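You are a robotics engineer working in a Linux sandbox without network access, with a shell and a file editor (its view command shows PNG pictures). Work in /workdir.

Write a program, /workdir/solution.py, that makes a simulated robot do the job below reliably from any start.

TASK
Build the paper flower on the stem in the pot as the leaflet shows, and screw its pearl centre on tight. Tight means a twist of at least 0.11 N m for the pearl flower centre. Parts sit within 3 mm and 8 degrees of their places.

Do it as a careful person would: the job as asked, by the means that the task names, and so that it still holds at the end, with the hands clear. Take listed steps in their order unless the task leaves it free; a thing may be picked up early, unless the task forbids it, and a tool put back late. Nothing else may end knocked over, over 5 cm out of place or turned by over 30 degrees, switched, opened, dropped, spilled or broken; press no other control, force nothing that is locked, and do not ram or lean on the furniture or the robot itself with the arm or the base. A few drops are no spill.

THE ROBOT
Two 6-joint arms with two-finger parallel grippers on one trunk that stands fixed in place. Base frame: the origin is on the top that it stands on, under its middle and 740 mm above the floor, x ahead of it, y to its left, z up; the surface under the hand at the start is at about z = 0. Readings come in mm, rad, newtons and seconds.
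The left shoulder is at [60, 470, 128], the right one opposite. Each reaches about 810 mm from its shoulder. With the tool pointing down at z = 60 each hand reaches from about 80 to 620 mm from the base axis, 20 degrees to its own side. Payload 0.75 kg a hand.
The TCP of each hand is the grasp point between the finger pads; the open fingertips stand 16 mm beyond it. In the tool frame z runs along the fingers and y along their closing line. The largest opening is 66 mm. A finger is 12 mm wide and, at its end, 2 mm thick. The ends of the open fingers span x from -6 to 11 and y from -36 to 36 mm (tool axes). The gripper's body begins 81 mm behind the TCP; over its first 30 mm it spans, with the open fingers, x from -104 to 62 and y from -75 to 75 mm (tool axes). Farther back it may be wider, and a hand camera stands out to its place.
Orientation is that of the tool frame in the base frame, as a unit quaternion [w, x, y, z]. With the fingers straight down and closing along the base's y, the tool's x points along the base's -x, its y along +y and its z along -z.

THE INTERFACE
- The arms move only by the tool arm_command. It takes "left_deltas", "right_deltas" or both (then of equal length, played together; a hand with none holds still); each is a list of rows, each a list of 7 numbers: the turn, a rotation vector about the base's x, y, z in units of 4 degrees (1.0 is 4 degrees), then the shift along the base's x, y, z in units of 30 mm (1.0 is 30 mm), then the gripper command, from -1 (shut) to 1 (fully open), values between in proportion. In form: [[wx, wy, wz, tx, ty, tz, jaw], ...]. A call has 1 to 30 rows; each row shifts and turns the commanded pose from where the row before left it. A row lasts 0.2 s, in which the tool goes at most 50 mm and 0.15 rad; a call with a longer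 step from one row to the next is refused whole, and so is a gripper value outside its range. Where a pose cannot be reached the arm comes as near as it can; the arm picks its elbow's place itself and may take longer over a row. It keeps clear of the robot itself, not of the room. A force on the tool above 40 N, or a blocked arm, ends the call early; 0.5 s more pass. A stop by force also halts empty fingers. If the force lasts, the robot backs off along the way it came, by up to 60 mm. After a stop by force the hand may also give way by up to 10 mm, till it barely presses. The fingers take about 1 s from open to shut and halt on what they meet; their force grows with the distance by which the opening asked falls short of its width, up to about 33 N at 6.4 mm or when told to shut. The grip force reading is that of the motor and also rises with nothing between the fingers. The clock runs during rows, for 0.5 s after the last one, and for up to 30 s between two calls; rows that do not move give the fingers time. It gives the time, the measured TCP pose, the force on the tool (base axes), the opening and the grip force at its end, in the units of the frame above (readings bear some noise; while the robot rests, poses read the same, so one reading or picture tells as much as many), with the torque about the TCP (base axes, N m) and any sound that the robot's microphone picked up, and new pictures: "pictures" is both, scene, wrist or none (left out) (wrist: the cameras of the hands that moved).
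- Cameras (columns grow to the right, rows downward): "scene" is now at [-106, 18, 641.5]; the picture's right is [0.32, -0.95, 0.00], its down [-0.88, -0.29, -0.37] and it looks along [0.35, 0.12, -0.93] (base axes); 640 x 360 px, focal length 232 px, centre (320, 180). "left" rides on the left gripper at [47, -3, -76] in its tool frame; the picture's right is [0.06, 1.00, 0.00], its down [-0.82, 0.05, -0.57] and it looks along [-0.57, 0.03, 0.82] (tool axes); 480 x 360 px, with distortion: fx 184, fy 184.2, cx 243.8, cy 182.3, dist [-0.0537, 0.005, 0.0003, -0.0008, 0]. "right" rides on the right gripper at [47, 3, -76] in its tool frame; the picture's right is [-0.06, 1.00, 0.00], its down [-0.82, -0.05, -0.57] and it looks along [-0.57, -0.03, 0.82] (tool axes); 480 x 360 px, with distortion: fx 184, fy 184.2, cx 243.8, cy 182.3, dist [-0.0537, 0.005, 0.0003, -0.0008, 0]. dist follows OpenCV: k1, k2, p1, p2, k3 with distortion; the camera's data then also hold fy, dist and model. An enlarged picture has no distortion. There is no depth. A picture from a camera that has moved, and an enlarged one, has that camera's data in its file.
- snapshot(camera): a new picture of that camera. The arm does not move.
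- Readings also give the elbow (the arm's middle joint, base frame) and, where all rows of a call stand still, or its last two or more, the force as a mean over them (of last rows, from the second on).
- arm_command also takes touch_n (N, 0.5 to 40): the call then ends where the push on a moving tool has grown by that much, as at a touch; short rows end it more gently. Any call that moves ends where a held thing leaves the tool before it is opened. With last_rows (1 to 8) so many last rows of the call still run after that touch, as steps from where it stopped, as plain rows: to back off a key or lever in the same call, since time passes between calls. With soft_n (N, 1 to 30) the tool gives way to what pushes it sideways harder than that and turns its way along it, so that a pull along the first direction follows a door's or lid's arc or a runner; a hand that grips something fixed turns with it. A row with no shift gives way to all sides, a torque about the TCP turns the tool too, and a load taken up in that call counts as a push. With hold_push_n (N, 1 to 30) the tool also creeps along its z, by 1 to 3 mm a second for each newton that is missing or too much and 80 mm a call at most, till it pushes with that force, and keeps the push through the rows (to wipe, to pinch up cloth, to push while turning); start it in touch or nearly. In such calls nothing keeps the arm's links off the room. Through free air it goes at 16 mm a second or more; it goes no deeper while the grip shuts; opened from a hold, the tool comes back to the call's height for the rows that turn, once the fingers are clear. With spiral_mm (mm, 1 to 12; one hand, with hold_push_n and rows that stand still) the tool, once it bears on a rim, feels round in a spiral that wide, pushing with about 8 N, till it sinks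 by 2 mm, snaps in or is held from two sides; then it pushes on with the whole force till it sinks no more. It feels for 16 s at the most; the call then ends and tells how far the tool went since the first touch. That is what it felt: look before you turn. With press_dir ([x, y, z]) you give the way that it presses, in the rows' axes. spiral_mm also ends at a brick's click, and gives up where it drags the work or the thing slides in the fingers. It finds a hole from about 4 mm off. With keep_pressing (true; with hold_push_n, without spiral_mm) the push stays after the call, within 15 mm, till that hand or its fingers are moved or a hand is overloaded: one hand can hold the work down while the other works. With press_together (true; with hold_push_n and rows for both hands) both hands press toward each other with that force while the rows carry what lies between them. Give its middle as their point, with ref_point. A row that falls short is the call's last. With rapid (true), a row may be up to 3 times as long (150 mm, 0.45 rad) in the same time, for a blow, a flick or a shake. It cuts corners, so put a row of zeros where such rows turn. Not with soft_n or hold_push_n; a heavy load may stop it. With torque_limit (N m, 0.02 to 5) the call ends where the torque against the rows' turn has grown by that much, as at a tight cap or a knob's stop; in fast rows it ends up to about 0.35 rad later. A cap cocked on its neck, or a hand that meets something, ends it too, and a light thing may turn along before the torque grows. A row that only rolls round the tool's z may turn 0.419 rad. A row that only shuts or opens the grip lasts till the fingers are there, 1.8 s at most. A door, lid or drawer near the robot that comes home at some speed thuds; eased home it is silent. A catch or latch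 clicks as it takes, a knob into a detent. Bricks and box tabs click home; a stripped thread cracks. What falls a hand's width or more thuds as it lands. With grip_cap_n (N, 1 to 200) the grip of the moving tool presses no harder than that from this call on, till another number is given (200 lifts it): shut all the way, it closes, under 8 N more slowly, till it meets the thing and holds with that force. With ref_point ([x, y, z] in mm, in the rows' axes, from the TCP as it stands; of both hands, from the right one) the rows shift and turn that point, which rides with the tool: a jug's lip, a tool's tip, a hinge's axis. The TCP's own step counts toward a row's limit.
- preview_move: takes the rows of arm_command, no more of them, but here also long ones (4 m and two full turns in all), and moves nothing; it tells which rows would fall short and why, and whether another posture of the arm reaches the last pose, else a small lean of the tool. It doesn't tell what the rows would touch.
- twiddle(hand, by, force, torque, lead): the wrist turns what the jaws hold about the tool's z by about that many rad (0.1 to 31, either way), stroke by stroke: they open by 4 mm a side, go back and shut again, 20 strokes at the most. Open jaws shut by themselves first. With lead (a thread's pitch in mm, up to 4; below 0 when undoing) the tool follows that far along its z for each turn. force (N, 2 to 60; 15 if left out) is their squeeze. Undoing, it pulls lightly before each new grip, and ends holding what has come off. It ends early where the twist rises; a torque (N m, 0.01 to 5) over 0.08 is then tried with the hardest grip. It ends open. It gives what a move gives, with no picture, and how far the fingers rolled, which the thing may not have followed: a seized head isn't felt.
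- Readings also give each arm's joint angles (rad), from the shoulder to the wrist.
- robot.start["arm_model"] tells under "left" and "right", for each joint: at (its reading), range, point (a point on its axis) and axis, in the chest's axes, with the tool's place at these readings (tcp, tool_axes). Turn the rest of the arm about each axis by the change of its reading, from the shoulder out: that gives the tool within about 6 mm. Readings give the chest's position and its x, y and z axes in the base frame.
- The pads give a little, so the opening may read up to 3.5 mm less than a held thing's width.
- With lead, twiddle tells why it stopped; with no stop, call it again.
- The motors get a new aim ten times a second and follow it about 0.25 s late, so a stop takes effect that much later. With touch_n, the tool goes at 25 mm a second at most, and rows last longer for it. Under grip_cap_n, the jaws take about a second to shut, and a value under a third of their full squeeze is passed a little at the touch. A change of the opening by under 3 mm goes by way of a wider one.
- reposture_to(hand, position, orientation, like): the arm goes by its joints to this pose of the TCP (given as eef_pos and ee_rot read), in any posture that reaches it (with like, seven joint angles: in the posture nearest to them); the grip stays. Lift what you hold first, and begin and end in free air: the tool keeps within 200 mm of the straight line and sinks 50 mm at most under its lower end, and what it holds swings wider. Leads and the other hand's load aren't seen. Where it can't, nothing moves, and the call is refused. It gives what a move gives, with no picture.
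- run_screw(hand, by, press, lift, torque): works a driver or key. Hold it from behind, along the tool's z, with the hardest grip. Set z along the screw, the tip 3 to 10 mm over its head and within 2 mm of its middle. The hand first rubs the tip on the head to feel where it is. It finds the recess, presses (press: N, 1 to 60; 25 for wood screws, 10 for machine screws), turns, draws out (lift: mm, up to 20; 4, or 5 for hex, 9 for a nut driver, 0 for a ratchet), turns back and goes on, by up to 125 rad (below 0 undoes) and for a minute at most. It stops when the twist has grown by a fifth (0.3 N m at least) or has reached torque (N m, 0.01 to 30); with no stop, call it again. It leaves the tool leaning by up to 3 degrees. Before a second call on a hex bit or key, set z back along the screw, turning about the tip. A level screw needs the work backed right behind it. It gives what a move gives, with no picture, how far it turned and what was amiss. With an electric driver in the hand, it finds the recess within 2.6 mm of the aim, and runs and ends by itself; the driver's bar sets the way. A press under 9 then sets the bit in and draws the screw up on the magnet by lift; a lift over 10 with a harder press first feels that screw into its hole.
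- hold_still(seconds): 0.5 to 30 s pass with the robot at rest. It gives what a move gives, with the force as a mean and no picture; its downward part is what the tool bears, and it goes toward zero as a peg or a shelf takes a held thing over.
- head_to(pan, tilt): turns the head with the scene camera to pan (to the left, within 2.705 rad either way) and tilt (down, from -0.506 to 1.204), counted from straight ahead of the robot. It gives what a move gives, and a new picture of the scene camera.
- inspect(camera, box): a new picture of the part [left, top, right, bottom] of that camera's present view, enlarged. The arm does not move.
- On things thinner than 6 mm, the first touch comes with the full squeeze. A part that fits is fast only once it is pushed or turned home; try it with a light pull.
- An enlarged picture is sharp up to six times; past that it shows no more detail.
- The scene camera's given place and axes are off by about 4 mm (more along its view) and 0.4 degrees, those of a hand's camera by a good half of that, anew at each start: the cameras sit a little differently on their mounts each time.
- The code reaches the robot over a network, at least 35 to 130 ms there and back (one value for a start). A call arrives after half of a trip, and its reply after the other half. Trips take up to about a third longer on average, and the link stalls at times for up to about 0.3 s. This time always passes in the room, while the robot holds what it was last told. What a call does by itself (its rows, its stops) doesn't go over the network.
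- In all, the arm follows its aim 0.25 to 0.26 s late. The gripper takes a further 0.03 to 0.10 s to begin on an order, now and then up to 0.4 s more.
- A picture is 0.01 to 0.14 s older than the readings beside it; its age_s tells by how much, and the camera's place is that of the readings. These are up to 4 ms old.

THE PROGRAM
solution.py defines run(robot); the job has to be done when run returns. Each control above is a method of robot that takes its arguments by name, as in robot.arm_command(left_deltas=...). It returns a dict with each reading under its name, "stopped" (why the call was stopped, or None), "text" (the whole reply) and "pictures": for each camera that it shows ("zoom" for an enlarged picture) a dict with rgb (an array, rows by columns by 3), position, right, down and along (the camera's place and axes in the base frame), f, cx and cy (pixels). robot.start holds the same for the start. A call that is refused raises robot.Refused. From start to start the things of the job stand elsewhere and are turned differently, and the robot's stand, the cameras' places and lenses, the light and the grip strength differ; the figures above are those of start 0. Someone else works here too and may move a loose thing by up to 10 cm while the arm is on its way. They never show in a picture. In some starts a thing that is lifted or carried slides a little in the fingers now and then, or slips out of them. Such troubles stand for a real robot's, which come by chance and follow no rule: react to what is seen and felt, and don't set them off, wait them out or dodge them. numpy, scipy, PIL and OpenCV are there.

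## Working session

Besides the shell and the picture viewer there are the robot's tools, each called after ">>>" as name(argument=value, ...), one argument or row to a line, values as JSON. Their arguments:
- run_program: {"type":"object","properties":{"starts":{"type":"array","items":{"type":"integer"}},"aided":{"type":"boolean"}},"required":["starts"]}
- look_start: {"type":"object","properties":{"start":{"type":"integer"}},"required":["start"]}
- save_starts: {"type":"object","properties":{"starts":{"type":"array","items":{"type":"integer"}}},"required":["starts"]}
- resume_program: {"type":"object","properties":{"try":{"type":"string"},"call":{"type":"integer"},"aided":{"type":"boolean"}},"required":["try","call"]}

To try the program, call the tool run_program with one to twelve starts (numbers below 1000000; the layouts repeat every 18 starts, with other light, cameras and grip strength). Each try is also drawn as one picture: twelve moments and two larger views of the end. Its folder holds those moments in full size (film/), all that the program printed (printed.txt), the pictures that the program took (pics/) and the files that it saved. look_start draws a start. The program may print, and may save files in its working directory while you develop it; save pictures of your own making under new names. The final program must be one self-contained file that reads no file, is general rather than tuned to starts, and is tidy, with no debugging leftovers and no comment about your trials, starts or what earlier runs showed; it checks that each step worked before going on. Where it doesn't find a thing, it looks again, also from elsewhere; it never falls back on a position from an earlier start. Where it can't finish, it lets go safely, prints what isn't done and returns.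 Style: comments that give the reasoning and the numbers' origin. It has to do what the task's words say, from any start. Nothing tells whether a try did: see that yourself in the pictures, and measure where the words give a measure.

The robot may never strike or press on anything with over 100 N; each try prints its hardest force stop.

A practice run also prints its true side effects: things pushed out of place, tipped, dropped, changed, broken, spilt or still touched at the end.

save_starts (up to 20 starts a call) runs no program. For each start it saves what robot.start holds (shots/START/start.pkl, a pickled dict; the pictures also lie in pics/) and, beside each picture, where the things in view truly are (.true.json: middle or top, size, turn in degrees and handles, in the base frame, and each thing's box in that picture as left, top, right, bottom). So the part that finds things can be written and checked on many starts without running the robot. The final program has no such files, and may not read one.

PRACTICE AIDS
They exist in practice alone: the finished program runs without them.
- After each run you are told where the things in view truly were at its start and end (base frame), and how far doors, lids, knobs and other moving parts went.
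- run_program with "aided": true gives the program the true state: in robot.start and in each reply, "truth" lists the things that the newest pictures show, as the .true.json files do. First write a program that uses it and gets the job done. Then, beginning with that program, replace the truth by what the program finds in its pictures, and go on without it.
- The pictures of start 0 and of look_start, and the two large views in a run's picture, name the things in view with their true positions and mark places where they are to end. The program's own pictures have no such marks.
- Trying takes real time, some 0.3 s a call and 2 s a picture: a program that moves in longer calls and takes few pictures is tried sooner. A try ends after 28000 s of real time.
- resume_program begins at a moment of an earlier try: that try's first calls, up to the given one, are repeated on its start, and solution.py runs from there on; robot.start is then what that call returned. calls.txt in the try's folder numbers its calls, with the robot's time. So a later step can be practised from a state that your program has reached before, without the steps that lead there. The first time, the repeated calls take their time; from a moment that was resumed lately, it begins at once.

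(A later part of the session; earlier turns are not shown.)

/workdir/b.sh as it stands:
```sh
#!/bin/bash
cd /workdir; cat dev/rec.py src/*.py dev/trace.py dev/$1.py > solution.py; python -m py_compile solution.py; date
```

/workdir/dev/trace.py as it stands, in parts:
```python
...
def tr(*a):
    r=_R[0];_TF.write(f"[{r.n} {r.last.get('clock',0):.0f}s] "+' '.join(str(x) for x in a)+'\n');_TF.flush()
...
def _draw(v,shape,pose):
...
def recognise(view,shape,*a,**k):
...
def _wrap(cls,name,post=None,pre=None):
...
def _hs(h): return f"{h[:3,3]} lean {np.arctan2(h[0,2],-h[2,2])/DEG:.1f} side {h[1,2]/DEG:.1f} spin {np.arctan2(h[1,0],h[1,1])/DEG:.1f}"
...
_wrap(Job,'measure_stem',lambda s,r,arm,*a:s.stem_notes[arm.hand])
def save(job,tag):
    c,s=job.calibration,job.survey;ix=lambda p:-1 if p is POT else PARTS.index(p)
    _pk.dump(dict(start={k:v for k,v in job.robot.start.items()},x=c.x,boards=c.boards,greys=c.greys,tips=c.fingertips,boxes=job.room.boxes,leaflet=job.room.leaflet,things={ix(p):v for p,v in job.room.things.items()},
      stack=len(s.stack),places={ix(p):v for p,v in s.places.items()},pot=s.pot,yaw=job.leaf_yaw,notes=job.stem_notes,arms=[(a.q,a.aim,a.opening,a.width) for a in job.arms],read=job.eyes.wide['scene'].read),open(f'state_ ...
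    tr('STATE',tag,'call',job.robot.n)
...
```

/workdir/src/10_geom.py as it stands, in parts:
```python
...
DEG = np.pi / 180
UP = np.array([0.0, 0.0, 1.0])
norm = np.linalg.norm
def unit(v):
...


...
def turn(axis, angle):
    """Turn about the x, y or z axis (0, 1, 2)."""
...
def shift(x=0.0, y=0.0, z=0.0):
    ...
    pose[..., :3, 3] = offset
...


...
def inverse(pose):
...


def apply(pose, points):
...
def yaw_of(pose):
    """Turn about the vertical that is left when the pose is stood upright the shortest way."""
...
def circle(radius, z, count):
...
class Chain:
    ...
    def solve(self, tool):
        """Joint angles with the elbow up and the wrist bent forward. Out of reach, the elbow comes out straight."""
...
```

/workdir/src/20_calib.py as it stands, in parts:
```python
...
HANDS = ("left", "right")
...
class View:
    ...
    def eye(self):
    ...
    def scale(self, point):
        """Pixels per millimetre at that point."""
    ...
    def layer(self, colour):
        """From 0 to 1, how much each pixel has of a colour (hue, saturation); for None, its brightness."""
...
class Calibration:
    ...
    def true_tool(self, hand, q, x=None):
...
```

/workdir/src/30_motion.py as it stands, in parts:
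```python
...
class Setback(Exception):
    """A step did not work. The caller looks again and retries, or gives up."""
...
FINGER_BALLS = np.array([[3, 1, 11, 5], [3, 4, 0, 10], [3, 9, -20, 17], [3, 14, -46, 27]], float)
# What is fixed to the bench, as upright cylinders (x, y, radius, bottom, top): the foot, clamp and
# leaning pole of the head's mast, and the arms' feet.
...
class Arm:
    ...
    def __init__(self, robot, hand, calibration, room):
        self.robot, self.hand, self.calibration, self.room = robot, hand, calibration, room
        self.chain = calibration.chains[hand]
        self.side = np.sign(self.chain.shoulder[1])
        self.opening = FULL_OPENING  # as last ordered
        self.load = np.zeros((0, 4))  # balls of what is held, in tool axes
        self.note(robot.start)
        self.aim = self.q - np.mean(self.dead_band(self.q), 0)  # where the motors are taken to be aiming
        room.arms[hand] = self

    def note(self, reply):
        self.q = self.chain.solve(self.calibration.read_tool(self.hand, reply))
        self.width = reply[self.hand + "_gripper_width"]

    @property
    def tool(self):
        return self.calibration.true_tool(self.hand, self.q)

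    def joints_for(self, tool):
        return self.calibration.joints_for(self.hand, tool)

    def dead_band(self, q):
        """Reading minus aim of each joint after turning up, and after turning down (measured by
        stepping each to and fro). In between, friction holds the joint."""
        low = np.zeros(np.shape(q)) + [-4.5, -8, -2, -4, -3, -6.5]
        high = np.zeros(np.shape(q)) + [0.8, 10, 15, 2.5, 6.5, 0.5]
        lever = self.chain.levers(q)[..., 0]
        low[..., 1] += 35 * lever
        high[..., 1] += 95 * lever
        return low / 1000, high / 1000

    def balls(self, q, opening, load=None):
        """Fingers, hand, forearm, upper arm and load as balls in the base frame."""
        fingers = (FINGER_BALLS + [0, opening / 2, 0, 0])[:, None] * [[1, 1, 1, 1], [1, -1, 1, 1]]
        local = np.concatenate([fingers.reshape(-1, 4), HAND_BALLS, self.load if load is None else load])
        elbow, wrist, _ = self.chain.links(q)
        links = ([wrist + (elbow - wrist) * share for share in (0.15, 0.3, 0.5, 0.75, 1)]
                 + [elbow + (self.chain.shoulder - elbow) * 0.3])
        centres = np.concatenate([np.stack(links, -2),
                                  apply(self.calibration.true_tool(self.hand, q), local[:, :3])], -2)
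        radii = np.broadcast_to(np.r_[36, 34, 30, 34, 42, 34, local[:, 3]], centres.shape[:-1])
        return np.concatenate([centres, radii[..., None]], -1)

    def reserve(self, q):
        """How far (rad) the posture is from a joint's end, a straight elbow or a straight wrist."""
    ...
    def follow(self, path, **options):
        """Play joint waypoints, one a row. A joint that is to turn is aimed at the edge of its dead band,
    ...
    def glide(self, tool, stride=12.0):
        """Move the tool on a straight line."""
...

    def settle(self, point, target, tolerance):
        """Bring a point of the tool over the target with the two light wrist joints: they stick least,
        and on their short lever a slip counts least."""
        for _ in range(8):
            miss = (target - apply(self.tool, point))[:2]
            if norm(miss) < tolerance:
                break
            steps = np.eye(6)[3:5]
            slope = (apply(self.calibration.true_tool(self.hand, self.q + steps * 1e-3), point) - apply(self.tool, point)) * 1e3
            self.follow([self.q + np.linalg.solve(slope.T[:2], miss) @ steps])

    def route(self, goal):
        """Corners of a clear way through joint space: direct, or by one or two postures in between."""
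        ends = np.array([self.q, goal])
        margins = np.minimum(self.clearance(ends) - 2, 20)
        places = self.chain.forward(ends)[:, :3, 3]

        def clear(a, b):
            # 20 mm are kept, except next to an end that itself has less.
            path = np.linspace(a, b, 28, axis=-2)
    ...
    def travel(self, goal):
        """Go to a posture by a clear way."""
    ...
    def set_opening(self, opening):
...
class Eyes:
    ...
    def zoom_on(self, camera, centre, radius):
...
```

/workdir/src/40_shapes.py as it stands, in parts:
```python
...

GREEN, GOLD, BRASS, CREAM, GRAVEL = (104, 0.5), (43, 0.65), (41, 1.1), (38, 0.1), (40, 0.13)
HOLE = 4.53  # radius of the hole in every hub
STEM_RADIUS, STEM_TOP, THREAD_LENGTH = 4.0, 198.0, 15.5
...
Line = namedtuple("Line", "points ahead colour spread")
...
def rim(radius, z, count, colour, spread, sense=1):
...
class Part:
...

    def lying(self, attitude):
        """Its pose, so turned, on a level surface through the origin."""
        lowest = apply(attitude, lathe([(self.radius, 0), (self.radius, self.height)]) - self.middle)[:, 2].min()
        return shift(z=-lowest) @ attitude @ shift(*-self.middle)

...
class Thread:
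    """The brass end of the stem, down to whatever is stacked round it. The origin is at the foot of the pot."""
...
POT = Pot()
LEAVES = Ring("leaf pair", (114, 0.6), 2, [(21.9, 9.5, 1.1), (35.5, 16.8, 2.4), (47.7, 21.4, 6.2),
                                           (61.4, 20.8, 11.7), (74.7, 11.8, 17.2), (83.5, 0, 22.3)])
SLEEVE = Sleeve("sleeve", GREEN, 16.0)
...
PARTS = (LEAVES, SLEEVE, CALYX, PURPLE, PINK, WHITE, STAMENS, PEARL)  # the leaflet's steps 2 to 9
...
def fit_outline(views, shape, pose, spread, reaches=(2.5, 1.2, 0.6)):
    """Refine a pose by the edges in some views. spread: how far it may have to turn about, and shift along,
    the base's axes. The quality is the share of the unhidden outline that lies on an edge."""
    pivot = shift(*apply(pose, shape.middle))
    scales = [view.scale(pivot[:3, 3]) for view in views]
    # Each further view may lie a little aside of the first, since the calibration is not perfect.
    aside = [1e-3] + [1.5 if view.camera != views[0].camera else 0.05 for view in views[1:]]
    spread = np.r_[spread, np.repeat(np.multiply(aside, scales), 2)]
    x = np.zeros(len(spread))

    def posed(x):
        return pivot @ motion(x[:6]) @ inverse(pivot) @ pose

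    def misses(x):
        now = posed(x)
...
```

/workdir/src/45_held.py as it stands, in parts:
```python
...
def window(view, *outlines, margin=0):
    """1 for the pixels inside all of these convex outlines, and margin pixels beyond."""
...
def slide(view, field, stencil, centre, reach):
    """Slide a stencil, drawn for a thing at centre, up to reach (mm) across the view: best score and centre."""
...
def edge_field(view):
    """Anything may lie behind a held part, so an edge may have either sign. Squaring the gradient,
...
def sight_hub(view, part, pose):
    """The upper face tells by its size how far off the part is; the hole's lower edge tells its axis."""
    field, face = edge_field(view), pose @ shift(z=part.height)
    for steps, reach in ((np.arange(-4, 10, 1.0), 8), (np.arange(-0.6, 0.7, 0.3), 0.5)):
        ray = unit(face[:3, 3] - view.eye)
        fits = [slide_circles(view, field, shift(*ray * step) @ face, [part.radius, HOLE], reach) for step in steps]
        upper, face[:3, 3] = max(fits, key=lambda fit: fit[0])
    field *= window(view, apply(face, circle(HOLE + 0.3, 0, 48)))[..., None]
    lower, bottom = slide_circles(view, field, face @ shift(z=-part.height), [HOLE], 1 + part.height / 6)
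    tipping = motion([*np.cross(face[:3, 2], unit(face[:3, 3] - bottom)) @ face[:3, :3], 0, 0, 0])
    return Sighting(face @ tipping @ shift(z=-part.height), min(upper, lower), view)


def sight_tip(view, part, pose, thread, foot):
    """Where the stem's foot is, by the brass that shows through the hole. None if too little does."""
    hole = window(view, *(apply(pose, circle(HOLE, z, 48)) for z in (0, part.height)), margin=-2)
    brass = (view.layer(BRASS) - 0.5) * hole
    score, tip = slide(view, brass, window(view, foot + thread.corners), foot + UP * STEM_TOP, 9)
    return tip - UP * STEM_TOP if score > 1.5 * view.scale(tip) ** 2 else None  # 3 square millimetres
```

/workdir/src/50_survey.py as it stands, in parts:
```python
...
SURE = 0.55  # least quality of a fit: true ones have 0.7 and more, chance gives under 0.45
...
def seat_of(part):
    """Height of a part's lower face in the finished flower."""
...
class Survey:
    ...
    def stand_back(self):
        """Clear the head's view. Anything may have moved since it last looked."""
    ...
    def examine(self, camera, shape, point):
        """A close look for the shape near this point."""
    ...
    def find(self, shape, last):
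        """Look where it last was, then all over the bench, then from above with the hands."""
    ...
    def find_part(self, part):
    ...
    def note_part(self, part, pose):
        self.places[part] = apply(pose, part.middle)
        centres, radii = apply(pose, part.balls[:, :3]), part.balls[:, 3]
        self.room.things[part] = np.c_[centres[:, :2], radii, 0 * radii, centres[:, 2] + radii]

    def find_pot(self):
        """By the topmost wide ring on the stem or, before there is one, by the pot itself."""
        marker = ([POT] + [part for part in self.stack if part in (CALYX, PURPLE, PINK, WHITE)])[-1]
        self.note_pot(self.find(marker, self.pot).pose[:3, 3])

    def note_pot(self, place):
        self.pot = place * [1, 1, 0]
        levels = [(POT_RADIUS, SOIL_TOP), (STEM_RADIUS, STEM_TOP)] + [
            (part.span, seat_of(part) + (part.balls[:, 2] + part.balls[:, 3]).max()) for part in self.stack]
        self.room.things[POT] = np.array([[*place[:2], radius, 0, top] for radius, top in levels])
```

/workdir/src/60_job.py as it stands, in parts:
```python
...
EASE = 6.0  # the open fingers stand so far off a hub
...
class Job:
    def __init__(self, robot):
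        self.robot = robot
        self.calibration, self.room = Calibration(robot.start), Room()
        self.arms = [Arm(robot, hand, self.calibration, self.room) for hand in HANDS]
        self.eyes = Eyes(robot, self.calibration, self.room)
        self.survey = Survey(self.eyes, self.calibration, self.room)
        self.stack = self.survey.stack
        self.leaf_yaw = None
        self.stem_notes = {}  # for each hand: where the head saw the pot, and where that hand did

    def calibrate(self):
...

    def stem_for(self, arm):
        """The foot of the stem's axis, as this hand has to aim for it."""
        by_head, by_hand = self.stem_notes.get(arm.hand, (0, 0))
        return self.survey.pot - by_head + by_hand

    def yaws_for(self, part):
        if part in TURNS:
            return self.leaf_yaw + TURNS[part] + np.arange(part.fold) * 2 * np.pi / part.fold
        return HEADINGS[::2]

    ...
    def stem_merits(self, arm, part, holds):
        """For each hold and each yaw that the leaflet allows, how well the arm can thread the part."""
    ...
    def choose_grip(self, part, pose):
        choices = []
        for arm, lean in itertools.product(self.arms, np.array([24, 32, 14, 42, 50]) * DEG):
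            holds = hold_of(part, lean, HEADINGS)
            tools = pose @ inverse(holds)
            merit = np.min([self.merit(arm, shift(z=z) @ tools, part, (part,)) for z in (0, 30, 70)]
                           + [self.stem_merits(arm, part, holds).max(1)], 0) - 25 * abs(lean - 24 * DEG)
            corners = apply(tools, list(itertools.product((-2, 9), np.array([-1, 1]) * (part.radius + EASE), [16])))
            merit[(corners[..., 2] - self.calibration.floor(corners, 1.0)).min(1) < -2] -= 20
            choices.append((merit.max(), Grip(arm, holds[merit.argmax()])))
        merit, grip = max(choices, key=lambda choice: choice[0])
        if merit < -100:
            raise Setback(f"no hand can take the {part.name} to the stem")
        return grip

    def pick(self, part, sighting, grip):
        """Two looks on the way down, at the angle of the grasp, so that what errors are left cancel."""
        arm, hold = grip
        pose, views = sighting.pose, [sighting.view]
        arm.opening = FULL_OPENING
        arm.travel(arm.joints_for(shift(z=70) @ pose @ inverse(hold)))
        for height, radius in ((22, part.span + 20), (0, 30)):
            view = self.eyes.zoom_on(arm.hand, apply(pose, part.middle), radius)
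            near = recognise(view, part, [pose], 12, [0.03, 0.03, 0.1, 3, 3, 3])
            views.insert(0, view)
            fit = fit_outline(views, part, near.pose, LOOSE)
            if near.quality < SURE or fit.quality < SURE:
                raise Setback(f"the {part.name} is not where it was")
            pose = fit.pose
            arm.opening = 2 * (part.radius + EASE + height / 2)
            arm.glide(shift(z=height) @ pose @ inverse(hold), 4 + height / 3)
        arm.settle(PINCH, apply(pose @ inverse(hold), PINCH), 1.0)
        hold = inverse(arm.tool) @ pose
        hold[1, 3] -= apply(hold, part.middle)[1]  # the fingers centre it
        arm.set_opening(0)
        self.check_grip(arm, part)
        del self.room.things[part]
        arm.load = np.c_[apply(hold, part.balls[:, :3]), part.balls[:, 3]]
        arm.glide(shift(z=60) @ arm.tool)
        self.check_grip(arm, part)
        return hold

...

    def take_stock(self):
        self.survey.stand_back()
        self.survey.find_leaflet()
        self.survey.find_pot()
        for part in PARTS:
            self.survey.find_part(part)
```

View /tmp/m.png

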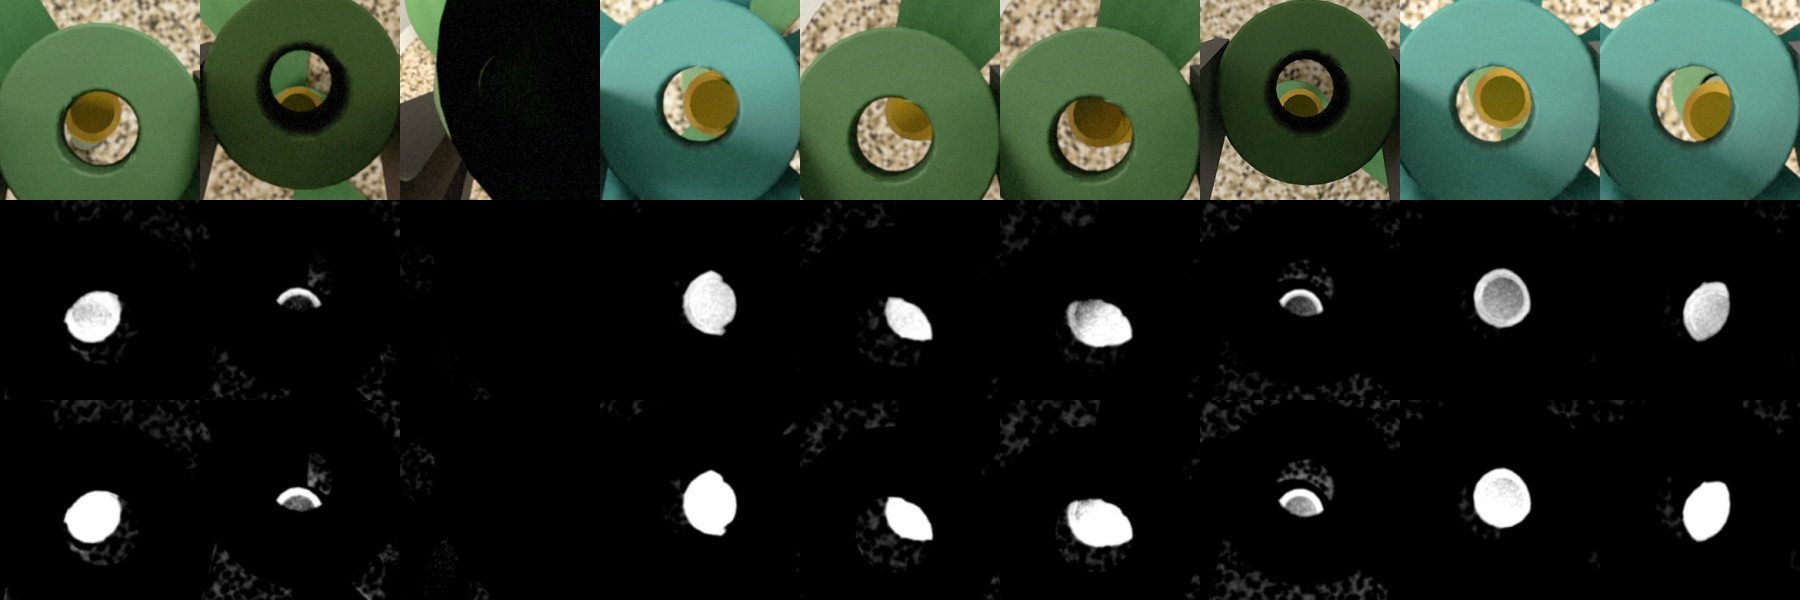

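```bash
cd /workdir && python - <<'E'
import re
def sub(f,a,b,n=1):
    s=open(f).read();assert s.count(a)>=1,(f,a);open(f,'w').write(s.replace(a,b) if n==0 else s.replace(a,b,n))
sub('src/45_held.py','''    brass = (view.layer(BRASS) - 0.5) * hole
    score, tip = slide(view, brass, window(view, foot + thread.corners), foot + UP * STEM_TOP, 9)
    return tip - UP * STEM_TOP if score > 1.5 * view.scale(tip) ** 2 else None  # 3 square millimetres
''','''    # The flat top counts little: it mirrors the colour of the part above it.
    stencil = window(view, foot + thread.corners) - 0.8 * window(view, foot + circle(3, STEM_TOP, 48))
    score, tip = slide(view, (view.layer(SHADED_BRASS) - 0.45) * hole, stencil, foot + UP * STEM_TOP, 9)
    return tip - UP * STEM_TOP if score > view.scale(tip) ** 2 else None  # two square millimetres of brass
''')
sub('src/45_held.py','''    field, face = edge_field(view), pose @ shift(z=part.height)
''','''    height = part.height - 0.6  # its edges are chamfered
    field, face = edge_field(view), pose @ shift(z=height)
''')
sub('src/45_held.py','shift(z=-part.height)','shift(z=-height)',0)
sub('src/40_shapes.py','''GREEN, GOLD, BRASS, CREAM, GRAVEL = (104, 0.5), (43, 0.65), (41, 1.1), (38, 0.1), (40, 0.13)
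''','''GREEN, CREAM, GRAVEL = (104, 0.5), (38, 0.1), (40, 0.13)
GOLD, BRASS, SHADED_BRASS = (43, 0.65), (41, 1.1), (43, 0.9)
''')
sub('src/40_shapes.py','[1.5 if view.camera','[4 if view.camera')
sub('src/30_motion.py','''        self.load = np.zeros((0, 4))  # balls of what is held, in tool axes
''','''        self.held, self.hold = None, None  # the part in the fingers, and its pose in tool axes
''')
sub('src/30_motion.py','''    def joints_for(self, tool):
''','''    @property
    def load(self):
        """Balls of what is held, in tool axes."""
        return self.held.balls_at(self.hold) if self.held else NO_LOAD

    def joints_for(self, tool):
''')
sub('src/30_motion.py','''# What is fixed to the bench''','''NO_LOAD = np.zeros((0, 4))
# What is fixed to the bench''')
s=open('src/30_motion.py').read()
a=s.index('    def settle(');b=s.index('    def route(')
s=s[:a]+'''    def rates(self, point):
        """How fast a point of the tool moves with each joint (mm per rad)."""
        return (apply(self.calibration.true_tool(self.hand, self.q + np.eye(6) * 1e-3), point) - apply(self.tool, point)) * 1e3

    def settle(self, point, target, tolerance):
        """Aim a point of the tool so that sink() would bring it to the target. The two light wrist joints
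        do that: they stick least, and on their short lever a slip counts least."""
        for _ in range(8):
            rates = self.rates(point)
            _, roll, bend = np.linalg.solve(rates[[1, 3, 4]].T, target - apply(self.tool, point))
            if norm([roll, bend] @ rates[3:5, :2]) < tolerance:
                break
            self.follow([self.q + [0, 0, 0, roll, bend, 0]])

    def sink(self, point, z):
        """Lower a point of the tool toward that height by the shoulder alone: with one joint moving, none can
        lag behind another. The arm is so soft that 10 mm too far press with about 7 N. Gives the height reached."""
        depth = apply(self.tool, point)[2] - z
        self.follow(self.q - np.linspace(0, depth, int(depth / 2.5) + 2)[1:, None] * np.eye(6)[1] / self.rates(point)[1, 2])
        return apply(self.tool, point)[2]

'''+s[b:]
open('src/30_motion.py','w').write(s)
sub('src/40_shapes.py','''    def lying(self, attitude):''','''    def balls_at(self, pose):
        """Its bulk, for keeping clear of things."""
        centres = apply(pose, self.balls[:, :3])
        return np.concatenate([centres, np.zeros_like(centres[..., :1]) + self.balls[:, 3:]], -1)

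    def lying(self, attitude):''')
sub('src/50_survey.py','''        centres, radii = apply(pose, part.balls[:, :3]), part.balls[:, 3]
        self.room.things[part] = np.c_[centres[:, :2], radii, 0 * radii, centres[:, 2] + radii]
''','''        self.room.things[part] = np.array([[x, y, radius, 0, z + radius] for x, y, z, radius in part.balls_at(pose)])
''')
s=open('src/50_survey.py').read()
a=s.index('    def find_pot(');b=s.index('    def note_pot(')
s=s[:a]+'''    @property
    def thread(self):
        return Thread(seat_of(PARTS[len(self.stack)]))

    def sight_thread(self, camera, foot):
        view = self.eyes.zoom_on(camera, foot + Thread.middle, 25)
        return recognise(view, self.thread, [shift(*foot)], 9, [1e-4] * 3 + [2, 2, 0.01])

    def pot_stays(self):
        """Whether the head still sees the stem's end about where it was. Notes its exact place."""
        sighting = self.sight_thread("scene", self.pot)
        if sighting.quality > SURE:
            self.note_pot(sighting.pose[:3, 3])
        return sighting.quality > SURE

    def find_pot(self):
        """By the topmost wide ring on the stem or, before there is one, by the pot itself."""
        if self.pot is None or not self.pot_stays():
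            marker = ([POT] + [part for part in self.stack if part.span > 40])[-1]
            self.note_pot(self.find(marker, self.pot).pose[:3, 3])
            self.pot_stays()

'''+s[b:]
open('src/50_survey.py','w').write(s)
s=open('src/60_job.py').read()
s=s.replace('''        self.stem_notes = {}  # for each hand: where the head saw the pot, and where that hand did
''','''        self.offsets = {hand: np.zeros(3) for hand in HANDS}  # where each hand saw the stem, less where the head did
''')
a=s.index('    @property\n    def thread');b=s.index('    def yaws_for')
s=s[:a]+'''    def stem_for(self, arm):
        """The foot of the stem's axis, as this hand has to aim for it."""
        return self.survey.pot + self.offsets[arm.hand]

'''+s[b:]
s=s.replace('np.zeros((0, 4))','NO_LOAD')
a=s.index('        arm.set_opening(0)\n');b=s.index('    def take_stock')
s=s[:a]+'''        arm.held, arm.hold = part, hold
        arm.set_opening(0)
        self.check_grip(arm)
        del self.room.things[part]
        arm.glide(shift(z=60) @ arm.tool)

    def check_grip(self, arm):
        if not -4.5 < arm.width - 2 * arm.held.radius < 2.5:
            raise Setback(f"the {arm.held.name} is not in the fingers")

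    def sight_held(self, arm):
        """The part's pose in the hand as it is now: it may have slid."""
        self.check_grip(arm)
        part, pose = arm.held, arm.tool @ arm.hold
        hub = sight_hub(self.eyes.zoom_on(arm.hand, apply(pose, UP * part.height), part.radius + 5), part, pose)
        if hub.quality < 0.45:
            raise Setback(f"the {part.name} has shifted in the fingers")
        arm.hold = inverse(arm.tool) @ hub.pose
        return hub

    def tool_for(self, arm, yaw, z):
        """The tool's pose with its part on the stem's axis."""
        return shift(*self.stem_for(arm) + UP * z) @ turn(2, yaw) @ inverse(arm.hold)

    def bring_to_stem(self, arm):
        yaw = self.yaws_for(arm.held)[self.stem_merits(arm, arm.held, arm.hold).argmax()]
        # A halt beside the stem, where the head still sees its end.
        aside = unit((arm.chain.shoulder - self.survey.pot) * [0.3, 1, 0]) * (arm.held.span + 70)
        arm.travel(arm.joints_for(shift(*aside) @ self.tool_for(arm, yaw, STEM_TOP + 25)))
        self.sight_held(arm)
        if not self.survey.pot_stays():
            raise Setback("the stem is not where it was")
        arm.glide(self.tool_for(arm, yaw, STEM_TOP + 22), 20)
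        return yaw

    def thread_on(self, arm, yaw):
        part = arm.held
        for _ in range(4):
            arm.glide(self.tool_for(arm, yaw, STEM_TOP + 8), 4)
            for tolerance in (1.0, 0.6):
                hub = self.sight_held(arm)
                foot = sight_tip(hub.view, part, hub.pose, self.survey.thread, self.stem_for(arm))
                if foot is None:
                    raise Setback(f"the stem does not show through the {part.name}")
                self.offsets[arm.hand][:2] = (foot - self.survey.pot)[:2]
                arm.settle(arm.hold[:3, 3], foot + UP * STEM_TOP, tolerance)
            if arm.sink(arm.hold[:3, 3], STEM_TOP - 14) < STEM_TOP - 7:
                return
        raise Setback(f"the {part.name} does not go onto the stem")

    def put_on(self, part):
        self.survey.stand_back()
        self.survey.find_pot()
        sighting = self.survey.find_part(part)
        grip = self.choose_grip(part, sighting.pose)
        arm = grip.arm
        self.pick(part, sighting, grip)
        yaw = self.bring_to_stem(arm)
        self.thread_on(arm, yaw)
        lowest = max(seat_of(part) + 2, STEM_TOP - 80 - (35 if part is SLEEVE else 10))
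        arm.glide(self.tool_for(arm, yaw, lowest), 6)
        arm.set_opening(2 * (part.radius + EASE))
        arm.held = None
        arm.glide(self.tool_for(arm, yaw, STEM_TOP + 25))
        self.stack.append(part)
        self.survey.note_pot(self.survey.pot)
        self.survey.stand_back()
        sighting = self.survey.examine("scene", part, self.survey.pot)
        if part is LEAVES:
            self.leaf_yaw = yaw_of(sighting.pose)

'''+s[b:]
s=s.replace('np.array([24, 32, 14, 42, 50])','np.array([26, 32, 18, 38])').replace('lean - 24 * DEG','lean - 26 * DEG')
open('src/60_job.py','w').write(s)
s=open('dev/trace.py').read()
s=re.sub(r"_wrap\(Job,'(pick|sight_held|sink|measure_stem)'.*\n","",s)
s=s.replace("def save(",'''_wrap(Job,'pick',lambda s,h,p,si,g,*a,**k:_hs(g.arm.hold))
_wrap(Job,'sight_held',lambda s,h,arm,*a,**k:f"q{h.quality:.2f} "+_hs(arm.hold)+f" o{_N[0]:03d}")
_wrap(Arm,'sink',lambda s,r,p,z,*a:f"to {z:.1f} at {apply(s.tool,p)} F{_R[0].last[s.hand+'_force']}")
class _Hub:
    def __init__(s,p,extra=[]): s.p=p;s.extra=extra
    def lines(s,eye): return [rim(s.p.radius,s.p.height-.6,40,0,0),rim(HOLE,s.p.height-.6,10,0,0),rim(HOLE,0,30,0,0)]+s.extra
_sh,_st=sight_hub,sight_tip
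def sight_hub(v,p,pose):
    s=_sh(v,p,pose);_draw(v,_Hub(p),s.pose)
    if s.quality<.5: tr('  hub',f'q{s.quality:.2f} o{_N[0]:03d}')
    return s
def sight_tip(v,p,pose,th,foot):
    f=_st(v,p,pose,th,foot)
    if f is not None:
        _N[0]-=1;_draw(v,_Hub(p,[Line(apply(inverse(pose),f+circle(3.8,196.4,12)),0,0,0)]),pose);tr('  tip',f,'moved',f-foot,'hub-tip',pose[:3,3]-f-UP*STEM_TOP)
    return f
def save(''').replace('stem_notes','offsets')
open('dev/trace.py','w').write(s)
E
cat > ed.py <<'E'
import os
os.chdir('/workdir')
def sub(f,a,b,n=1):
    s=open(f).read();assert s.count(a)>=1,(f,a);assert n==0 or s.count(a)==1,('many',f,a);open(f,'w').write(s.replace(a,b))
def cut(f,a,b,new):
    "replace from the start of a up to the start of b (None: the end)"
    s=open(f).read();i=s.index(a);j=len(s) if b is None else s.index(b,i+1);open(f,'w').write(s[:i]+new+s[j:])
E
./b.sh t6
```

```text
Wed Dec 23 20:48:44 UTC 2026
```

>>> run_program(
  starts=[1,2,3],
  aided=true,
)

```text
start 1: the program crashed; ended at 133 s after 101 calls; force stops 0; side effects: fl leaves is still touched; fl leaves does not stay where it was left; picture: runs/013_start1/film.png
truly, at the start (base frame, mm): weighted flower pot middle [238.0, -17.0, 99.0], turned -1.0 degrees; green paper leaf pair middle [452.0, -240.0, 18.0], turned -68.0 degrees; green stem sleeve middle [473.0, 9.0, 23.0], turned 54.0 degrees; teal paper calyx middle [300.0, -328.0, 12.0], turned 83.0 degrees; large purple petal ring middle [490.0, 313.0, 21.0], turned 32.0 degrees; pink petal ring middle [263.0, 135.0, 18.0], turned -114.0 degrees; small white petal ring middle [141.0, -229.0, 7.0], turned 82.0 degrees; yellow stamen ring middle [416.0, -50.0, 6.0], turned -86.0 degrees; pearl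 flower centre middle [107.0, -97.0, 12.0], turned 26.0 degrees; leaf board middle [343.0, -235.0, 3.0], turned -90.0 degrees; petal board middle [346.0, 256.0, 3.0], turned -93.0 degrees; flower leaflet middle [624.0, -20.0, 133.0], turned -91.0 degrees; orange t-shirt middle [297.0, 537.0, 40.0], its own corners (two of the hem, then the upper outer ends) [[378.0, 557.0, 11.0], [298.0, 570.0, 6.0], [224.0, 604.0, 6.0], [329.0, 459.0, 11.0]], the middle of its top edge [217.0, 499.0, 16.0], 19% lying open
truly, at the end (base frame, mm): weighted flower pot middle [238.0, -17.0, 99.0], turned -1.0 degrees; green paper leaf pair middle [239.0, -16.0, 209.0], turned 179.0 degrees; green stem sleeve middle [473.0, 9.0, 23.0], turned 54.0 degrees; teal paper calyx middle [300.0, -328.0, 12.0], turned 83.0 degrees; large purple petal ring middle [490.0, 313.0, 21.0], turned 32.0 degrees; pink petal ring middle [263.0, 135.0, 18.0], turned -114.0 degrees; small white petal ring middle [141.0, -229.0, 7.0], turned 82.0 degrees; yellow stamen ring middle [416.0, -50.0, 6.0], turned -86.0 degrees; pearl flower centre middle [107.0, -97.0, 12.0], turned 26.0 degrees; orange t-shirt middle [297.0, 537.0, 40.0], its own corners (two of the hem, then the upper outer ends) [[378.0, 557.0, 11.0], [298.0, 570.0, 6.0], [224.0, 604.0, 6.0], [329.0, 459.0, 11.0]], the middle of its top edge [217.0, 499.0, 16.0], 19% lying open; leaf board middle [343.0, -235.0, 3.0], turned -90.0 degrees; t-shirt tray middle [383.0, 543.0, 23.0], turned -90.0 degrees; blue t-shirt middle [467.0, 549.0, 34.0], its own corners (two of the hem, then the upper outer ends) [[514.0, 572.0, 6.0], [501.0, 512.0, 5.0], [479.0, 470.0, 5.0], [436.0, 579.0, 5.0]], the middle of its top edge [480.0, 493.0, 33.0], 19%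 lying open; petal board middle [346.0, 256.0, 3.0], turned -93.0 degrees; flower leaflet middle [624.0, -20.0, 133.0], turned -91.0 degrees
Traceback (most recent call last):
  File "solution.py", line 1559, in run
    save(job,i);job.put_on(p)
                ~~~~~~~~~~^^^
  File "solution.py", line 1470, in put_on
    self.thread_on(arm, yaw)
    ~~~~~~~~~~~~~~^^^^^^^^^^
  File "solution.py", line 1460, in thread_on
    raise Setback(f"the {part.name} does not go onto the stem")
<run_path>.Setback: the leaf pair does not go onto the stem

start 2: the program crashed; ended at 195 s after 127 calls; force stops 0; side effects: fl calyx is still touched; picture: runs/013_start2/film.png
truly, at the start (base frame, mm): weighted flower pot middle [399.0, 8.0, 99.0], turned 118.0 degrees; green paper leaf pair middle [454.0, -237.0, 18.0], turned 77.0 degrees; green stem sleeve middle [227.0, 21.0, 23.0], turned -33.0 degrees; teal paper calyx middle [105.0, -141.0, 6.0], turned 180.0 degrees; large purple petal ring middle [471.0, 305.0, 21.0], turned -97.0 degrees; pink petal ring middle [272.0, 341.0, 18.0], turned -93.0 degrees; small white petal ring middle [280.0, -341.0, 13.0], turned -137.0 degrees; yellow stamen ring middle [348.0, 207.0, 12.0], turned -1.0 degrees; pearl flower centre middle [169.0, 5.0, 12.0], turned -75.0 degrees; petal board middle [348.0, 263.0, 3.0], turned -89.0 degrees; leaf board middle [343.0, -235.0, 3.0], turned -90.0 degrees; flower leaflet middle [623.0, -74.0, 133.0], turned -93.0 degrees
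truly, at the end (base frame, mm): weighted flower pot middle [399.0, 8.0, 99.0], turned 118.0 degrees; green paper leaf pair middle [399.0, 8.0, 82.0], turned -132.0 degrees; green stem sleeve middle [399.0, 8.0, 105.0], turned -72.0 degrees; teal paper calyx middle [377.0, -110.0, 234.0], turned -44.0 degrees; large purple petal ring middle [471.0, 305.0, 21.0], turned -97.0 degrees; pink petal ring middle [272.0, 341.0, 18.0], turned -93.0 degrees; small white petal ring middle [280.0, -341.0, 13.0], turned -137.0 degrees; yellow stamen ring middle [348.0, 207.0, 12.0], turned -1.0 degrees; pearl flower centre middle [169.0, 5.0, 12.0], turned -75.0 degrees; orange t-shirt middle [297.0, 537.0, 40.0], its own corners (two of the hem, then the upper outer ends) [[378.0, 556.0, 11.0], [298.0, 570.0, 6.0], [224.0, 604.0, 6.0], [329.0, 459.0, 11.0]], the middle of its top edge [217.0, 499.0, 16.0], 19% lying open; leaf board middle [343.0, -235.0, 3.0], turned -90.0 degrees; flower leaflet middle [623.0, -74.0, 133.0], turned -93.0 degrees; t-shirt tray middle [383.0, 543.0, 23.0], turned -90.0 degrees; blue t-shirt middle [467.0, 549.0, 34.0], its own corners (two of the hem, then the upper outer ends) [[514.0, 572.0, 6.0], [501.0, 512.0, 5.0], [480.0, 470.0, 5.0], [436.0, 579.0, 5.0]], the middle of its top edge [480.0, 493.0, 33.0], 19% lying open; petal board middle [348.0, 263.0, 3.0], turned -89.0 degrees
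Traceback (most recent call last):
  File "solution.py", line 1559, in run
    save(job,i);job.put_on(p)
                ~~~~~~~~~~^^^
  File "solution.py", line 1469, in put_on
    yaw = self.bring_to_stem(arm)
  File "solution.py", line 1440, in bring_to_stem
    arm.travel(arm.joints_for(shift(*aside) @ self.tool_for(arm, yaw, STEM_TOP + 25)))
    ~~~~~~~~~~^^^^^^^^^^^^^^^^^^^^^^^^^^^^^^^^^^^^^^^^^^^^^^^^^^^^^^^^^^^^^^^^^^^^^^^^
  File "solution.py", line 737, in travel
    raise Setback(f"the {self.hand} arm does not get to its goal")
<run_path>.Setback: the right arm does not get to its goal

start 3: the program crashed; ended at 186 s after 114 calls; force stops 0; side effects: fl sleeve is still touched; picture: runs/013_start3/film.png
truly, at the start (base frame, mm): weighted flower pot middle [187.0, 22.0, 99.0], turned 15.0 degrees; green paper leaf pair middle [478.0, -307.0, 18.0], turned 160.0 degrees; green stem sleeve middle [543.0, 306.0, 23.0], turned 176.0 degrees; teal paper calyx middle [439.0, -180.0, 12.0], turned -93.0 degrees; large purple petal ring middle [204.0, 231.0, 21.0], turned 144.0 degrees; pink petal ring middle [412.0, 149.0, 18.0], turned -79.0 degrees; small white petal ring middle [222.0, -261.0, 13.0], turned 105.0 degrees; yellow stamen ring middle [314.0, 7.0, 6.0], turned 135.0 degrees; pearl flower centre middle [135.0, -146.0, 12.0], turned 5.0 degrees; petal board middle [343.0, 265.0, 3.0], turned -90.0 degrees; leaf board middle [344.0, -226.0, 3.0], turned -90.0 degrees; orange t-shirt middle [297.0, 537.0, 40.0], its own corners (two of the hem, then the upper outer ends) [[378.0, 556.0, 11.0], [298.0, 570.0, 6.0], [224.0, 604.0, 6.0], [329.0, 459.0, 11.0]], the middle of its top edge [217.0, 499.0, 16.0], 19% lying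 open; flower leaflet middle [625.0, -32.0, 133.0], turned -90.0 degrees; t-shirt tray middle [383.0, 543.0, 23.0], turned -90.0 degrees; blue t-shirt middle [467.0, 549.0, 34.0], its own corners (two of the hem, then the upper outer ends) [[514.0, 572.0, 6.0], [501.0, 512.0, 5.0], [480.0, 470.0, 5.0], [436.0, 579.0, 5.0]], the middle of its top edge [480.0, 493.0, 33.0], 19% lying open
truly, at the end (base frame, mm): weighted flower pot middle [187.0, 22.0, 99.0], turned 15.0 degrees; green paper leaf pair middle [187.0, 22.0, 82.0], turned 120.0 degrees; green stem sleeve middle [189.0, 22.0, 230.0], turned -24.0 degrees; teal paper calyx middle [439.0, -180.0, 12.0], turned -93.0 degrees; large purple petal ring middle [204.0, 231.0, 21.0], turned 144.0 degrees; pink petal ring middle [412.0, 149.0, 18.0], turned -79.0 degrees; small white petal ring middle [222.0, -261.0, 13.0], turned 105.0 degrees; yellow stamen ring middle [314.0, 7.0, 6.0], turned 135.0 degrees; pearl flower centre middle [135.0, -146.0, 12.0], turned 5.0 degrees; petal board middle [343.0, 265.0, 3.0], turned -90.0 degrees; leaf board middle [344.0, -226.0, 3.0], turned -90.0 degrees
Traceback (most recent call last):
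  File "solution.py", line 1559, in run
    save(job,i);job.put_on(p)
                ~~~~~~~~~~^^^
  File "solution.py", line 1470, in put_on
    self.thread_on(arm, yaw)
    ~~~~~~~~~~~~~~^^^^^^^^^^
  File "solution.py", line 1452, in thread_on
    hub = self.sight_held(arm)
  File "solution.py", line 1516, in w
    r=f(self,*a,**k)
  File "solution.py", line 1428, in sight_held
    raise Setback(f"the {part.name} has shifted in the fingers")
<run_path>.Setback: the sleeve has shifted in the fingers
```

```bash
cd /workdir && sed -n '/ pick /,$p' runs/013_start1/trace.txt | cut -c1-150; echo; sed -n '/ pick /,$p' runs/013_start2/trace.txt | grep -v " rec \| fit "| cut -c1-150; echo; sed -n '/ pick /,$p' runs/013_start3/trace.txt | grep -v " rec \| fit "| cut -c1-150
```

```text
[70 100s] pick [-0.4 -0.  20.3] lean 26.5 side 0.0 spin 47.8
[72 0s] sight_held q0.94 [-0.9  0.2 20.3] lean 27.6 side 0.1 spin 47.8 o019
[73 0s]   rec scene Thread q0.95 [237.2 -16.5  -0. ] ax[-0. -0.] tilt 0.0 yaw -0.0 o020
[74 107s] glide right to [242.8 -23.  238.4] miss [-1.9 -1.1  0.1] F[-7.0, -10.4, -4.9]
[75 108s] glide right to [242.8 -23.  224.4] miss [0.5 0.3 0.5] F[1.1, 2.1, 5.7]
[76 0s] sight_held q0.91 [-1.2  0.3 20.5] lean 27.6 side -0.4 spin 47.8 o021
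[76 0s]   tip [237.5 -16.6   0. ] moved [ 0.3 -0.   0. ] hub-tip [0.5 0.3 8.2]
[77 110s] settle miss [-0.8 -1.5  7.9]
[78 0s] sight_held q0.92 [-0.9  0.6 19.4] lean 26.0 side -0.5 spin 47.9 o022
[78 0s]   tip [237.9 -16.6   0. ] moved [ 0.3 -0.   0. ] hub-tip [-0.9 -1.5  9. ]
[78 0s] settle miss [-0.9 -1.5  9. ]
[79 112s] sink to 184.0 at [238.8 -15.8 195.4] F[-1.7, -7.4, 10.0]
[80 114s] glide right to [242.7 -22.6 223.9] miss [-0.7  0.5  0.2] F[-0.6, -0.3, -4.7]
[81 0s] sight_held q0.86 [-0.8  0.8 19.9] lean 26.0 side -0.5 spin 47.9 o023
[81 0s]   tip [237.7 -16.4  -0. ] moved [-0.1  0.2 -0. ] hub-tip [-0.5  0.6  7.8]
[83 116s] settle miss [ 0.1 -0.6  7.7]
[84 0s] sight_held q0.89 [-0.9  0.6 20.1] lean 26.0 side -1.1 spin 47.9 o024
[84 0s]   tip [237.5 -16.6   0. ] moved [-0.2 -0.1  0. ] hub-tip [ 0.2 -0.6  7.4]
[85 117s] settle miss [-0.3 -0.8  7.5]
[86 119s] sink to 184.0 at [238.2 -15.3 194.8] F[-6.1, -12.4, 6.3]
[87 120s] glide right to [242.7 -22.6 224.5] miss [-0.5  0.6  0.3] F[-0.2, -0.9, -5.4]
[88 0s] sight_held q0.93 [-0.9  0.4 19.8] lean 26.0 side 0.0 spin 47.9 o025
[88 0s]   tip [237.8 -16.5   0. ] moved [0.2 0.1 0. ] hub-tip [-0.8  0.3  8.7]
[89 122s] settle miss [ 0.1 -0.7  8.6]
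[90 0s] sight_held q0.92 [-1.   0.4 19.3] lean 26.0 side -0.5 spin 47.9 o026
[90 0s]   tip [237.7 -16.9   0.1] moved [-0.1 -0.4  0.1] hub-tip [ 0.3 -0.5  8.9]
[94 125s] settle miss [-0.2 -1.1  8.2]
[95 127s] sink to 184.0 at [238.7 -15.8 195.3] F[-3.6, -8.9, 9.2]
[96 128s] glide right to [242.6 -22.6 223.8] miss [ 0.7 -0.3 -1.5] F[5.8, 10.9, 2.9]
[97 0s] sight_held q0.87 [-1.3  0.2 20.1] lean 28.2 side -0.4 spin 47.8 o027
[97 0s]   tip [237.6 -16.6  -0. ] moved [-0.1  0.2 -0. ] hub-tip [ 0.5 -0.5  5.8]
[98 130s] settle miss [ 0.4 -0.6  5.9]
[99 0s] sight_held q0.85 [-0.9  0.4 20.3] lean 26.6 side -1.0 spin 47.9 o028
[99 0s]   tip [237.6 -16.5  -0. ] moved [ 0.   0.2 -0. ] hub-tip [ 0.2 -0.3  5.9]
[100 131s] settle miss [-0.  -0.5  5.9]
[101 133s] sink to 184.0 at [238.4 -15.2 194.9] F[-4.5, -10.8, 8.1]
[101 133s] SETBACK the leaf pair does not go onto the stem

[71 107s] pick [ 0.2 -0.  20. ] lean 26.0 side 0.1 spin -29.9
[74 0s] sight_held q0.92 [-0.9  0.8 20.1] lean 26.0 side -0.4 spin -29.9 o019
[76 117s] glide right to [396.4  -1.5 238.5] miss [-0.5 -1.1 -0.6] F[-9.3, -12.1, -5.9]
[77 118s] glide right to [396.4  -1.5 224.5] miss [ 1.   0.7 -1.7] F[8.0, 9.0, 5.0]
[78 0s] sight_held q0.89 [-0.6  1.  19.5] lean 25.5 side -0.5 spin -29.9 o021
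[78 0s]   tip [399.6   6.5  -0.1] moved [ 0.9  0.3 -0.1] hub-tip [0.3 0.2 7. ]
[79 120s] settle miss [-1.1 -1.   6.3]
[80 0s] sight_held q0.89 [-0.6  0.5 19.6] lean 26.0 side 0.1 spin -29.9 o022
[80 0s]   tip [399.1   6.2   0.1] moved [-0.4 -0.3  0.1] hub-tip [-1.2 -0.6  6.1]
[81 121s] settle miss [-0.9 -0.2  6.9]
[82 123s] sink to 184.0 at [399.1   7.4 189.5] F[-1.8, -2.7, 4.2]
[83 126s] glide right to [397.   -1.6 125.8] miss [-0.7  1.   1.6] F[2.1, 2.2, 4.1]
[84 128s] set_opening 36.0 -> 35.8 0.0N
[85 130s] glide right to [397.   -1.6 240.8] miss [-0.1  0.3  0.1] F[-10.7, -10.5, -7.4]
[87 0s] STATE 1 call 87
[89 0s] choose_grip sleeve left [-10.6   0.   42.9] lean 26.0 side 0.0 spin 132.0
[92 144s] glide left to [217.3  15.8  67.9] miss [-2.   0.3 -0.1] F[1.5, -14.7, -2.6]
[94 146s] glide left to [217.4  19.2  45.4] miss [-1.1  0.3  0. ] F[2.6, -12.3, -1.9]
[97 148s] settle miss [-0.2 -0.2  0.5]
[98 149s] set_opening 0 -> 18.8 30.1N
[99 151s] glide left to [217.   17.8 106. ] miss [ 0.1 -0.1 -0.9] F[1.1, -0.2, -5.2]
[99 151s] pick [-10.8  -0.1  43.4] lean 26.3 side 0.2 spin 132.3
[101 0s] sight_held q0.91 [-13.2  -0.9  45.5] lean 27.5 side 0.8 spin 132.3 o030
[103 156s] glide left to [391.3  11.2 266.5] miss [-0.9  0.8  1.2] F[-8.8, 13.0, -8.6]
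[104 157s] glide left to [391.3  11.2 252.5] miss [ 0.6  0.2 -0.6] F[9.7, -15.5, 6.2]
[105 0s] sight_held q0.91 [-13.2  -0.9  46.2] lean 27.5 side 0.6 spin 132.3 o032
[105 0s]   tip [398.3   8.4   0.2] moved [-0.6  2.5  0.2] hub-tip [ 1.6 -2.5  6.7]
[106 158s] settle miss [-1.1  1.2  4.7]
[107 0s] sight_held q0.90 [-13.4  -0.6  45.7] lean 27.5 side 0.6 spin 132.3 o033
[107 0s]   tip [397.8   8.8   0.1] moved [-0.5  0.4  0.1] hub-tip [-1.   0.9  5.1]
[109 160s] settle miss [-0.9  1.2  6.3]
[110 162s] sink to 184.0 at [398.4   8.1 187.8] F[1.7, -2.1, 6.2]
[111 167s] glide left to [390.3  14.2 131.7] miss [-0.1 -0.5 -0. ] F[1.6, -1.3, 3.6]
[112 168s] set_opening 32.0 -> 32.8 0.0N
[113 171s] glide left to [390.3  14.2 269.7] miss [-0.8 -0.2  0.8] F[-8.9, 12.9, -8.9]
[115 0s] STATE 2 call 115
[117 0s] choose_grip calyx right [ 0.3  0.  20.5] lean 26.0 side 0.0 spin -48.0
[120 184s] glide right to [ 108.  -130.2   40.5] miss [-0.9 -0.5  0.3] F[-0.3, 1.3, 3.7]
[122 186s] glide right to [ 108.6 -130.    19.2] miss [-0.8 -0.5 -0.2] F[-0.5, 2.4, 4.4]
[122 186s] settle miss [-0.8 -0.6 -0.2]
[123 187s] set_opening 0 -> 22.7 30.1N
[124 189s] glide right to [ 108.2 -130.7   79.1] miss [0.2 0.9 1.1] F[0.3, 0.2, -6.2]
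[124 189s] pick [-0.2 -0.  20. ] lean 26.1 side 0.1 spin -48.2
[127 195s] SETBACK the right arm does not get to its goal

[72 117s] pick [ 0.   0.  20.6] lean 25.9 side -0.3 spin -89.6
[75 0s] sight_held q0.91 [ 1.6 -1.  20. ] lean 24.8 side -0.3 spin -89.6 o019
[77 131s] glide right to [177.8  11.7 237.5] miss [-3.5 -1.5  0.1] F[-1.6, -10.4, -4.9]
[78 132s] glide right to [177.8  11.7 223.5] miss [-0.5  0.3 -0.8] F[0.0, 1.8, 3.0]
[79 0s] sight_held q0.90 [ 0.3 -1.5 21.6] lean 25.3 side 0.8 spin -89.6 o021
[79 0s]   tip [185.4  18.8   0. ] moved [-0.4  1.3  0. ] hub-tip [-0.9 -0.7  5.3]
[79 0s] settle miss [-0.9 -0.7  5.3]
[80 0s] sight_held q0.91 [ 0.3 -1.5 21.6] lean 25.3 side 0.8 spin -89.6 o022
[80 0s]   tip [185.3  18.9   0. ] moved [-0.1  0.1  0. ] hub-tip [-0.8 -0.8  5.3]
[81 134s] settle miss [-0.4 -1.   5.8]
[82 136s] sink to 184.0 at [185.4  19.8 185.3] F[-1.2, -13.3, -3.4]
[83 140s] glide right to [177.6  13.1 127.4] miss [-0.1  0.2  1.3] F[0.3, 0.4, 5.0]
[84 141s] set_opening 36.0 -> 36.0 0.0N
[85 144s] glide right to [177.6  13.1 242.4] miss [-1.   0.5  1.3] F[-1.9, -12.0, -6.1]
[87 0s] STATE 1 call 87
[89 0s] choose_grip sleeve left [-10.6   0.   42.9] lean 26.0 side 0.0 spin 108.0
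[92 158s] glide left to [540.6 291.6  68.8] miss [-1.5 -1.2 -0.3] F[13.3, -7.0, -1.0]
[94 161s] glide left to [539.2 292.5  43.4] miss [ 0.4 -0.3  0.2] F[11.0, -6.6, -1.9]
[94 161s] settle miss [ 0.4 -0.3  0.2]
[95 162s] set_opening 0 -> 18.8 29.1N
[96 164s] glide left to [539.8 292.4 103.8] miss [ 0.1 -0.1  0.2] F[0.8, 1.2, -5.6]
[96 164s] pick [-10.8  -0.1  43.1] lean 26.1 side 0.2 spin 107.8
[98 0s] sight_held q0.89 [-10.1   0.7  43. ] lean 27.1 side -0.0 spin 107.8 o030
[100 172s] glide left to [194.7  23.1 262.9] miss [0.1 1.6 1.1] F[-5.0, 9.7, -6.4]
[101 173s] glide left to [194.7  23.1 248.9] miss [ 0.9 -0.2 -1.5] F[2.3, -2.0, 4.1]
[102 0s] sight_held q0.91 [-11.2  -0.1  44.2] lean 27.1 side 0.2 spin 107.8 o032
[102 0s]   tip [186.1  18.9   0.2] moved [0.3 1.5 0.2] hub-tip [ 1.5 -2.1  4.7]
[103 175s] settle miss [-0.   0.3  4.2]
[104 0s] sight_held q0.90 [-11.3   0.1  43.6] lean 27.1 side 0.2 spin 107.8 o033
[104 0s]   tip [186.2  19.    0. ] moved [0.1 0.1 0. ] hub-tip [0.1 0.6 4.9]
[104 0s] settle miss [0.1 0.6 4.9]
[105 177s] sink to 184.0 at [185.9  16.3 195.2] F[-2.3, 6.0, 9.4]
[106 178s] glide left to [194.3  24.6 250. ] miss [-0.2  1.5  0.1] F[4.2, -9.6, 1.8]
[107 0s] sight_held q0.60 [-12.4   0.6  42.3] lean 29.2 side -0.9 spin 107.8 o034
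[107 0s]   tip [186.2  19.2   0. ] moved [0.  0.2 0. ] hub-tip [1.  2.6 8.6]
[109 181s] settle miss [-0.8  0.9  9.9]
[110 0s] sight_held q0.61 [-12.4   0.6  42.7] lean 29.2 side -0.8 spin 107.8 o035
[110 0s]   tip [186.   19.2  -0. ] moved [-0.2  0.  -0. ] hub-tip [-0.7  0.7  9.7]
[111 182s] settle miss [-0.8  0.9  9.8]
[112 185s] sink to 184.0 at [185.2  15.6 195.5] F[-5.2, 8.3, 6.9]
[113 186s] glide left to [194.1  25.1 249.3] miss [ 1.7 -1.   0.3] F[6.5, -11.9, 4.3]
[114 0s]   hub q0.43 o036
[114 0s] SETBACK the sleeve has shifted in the fingers
```

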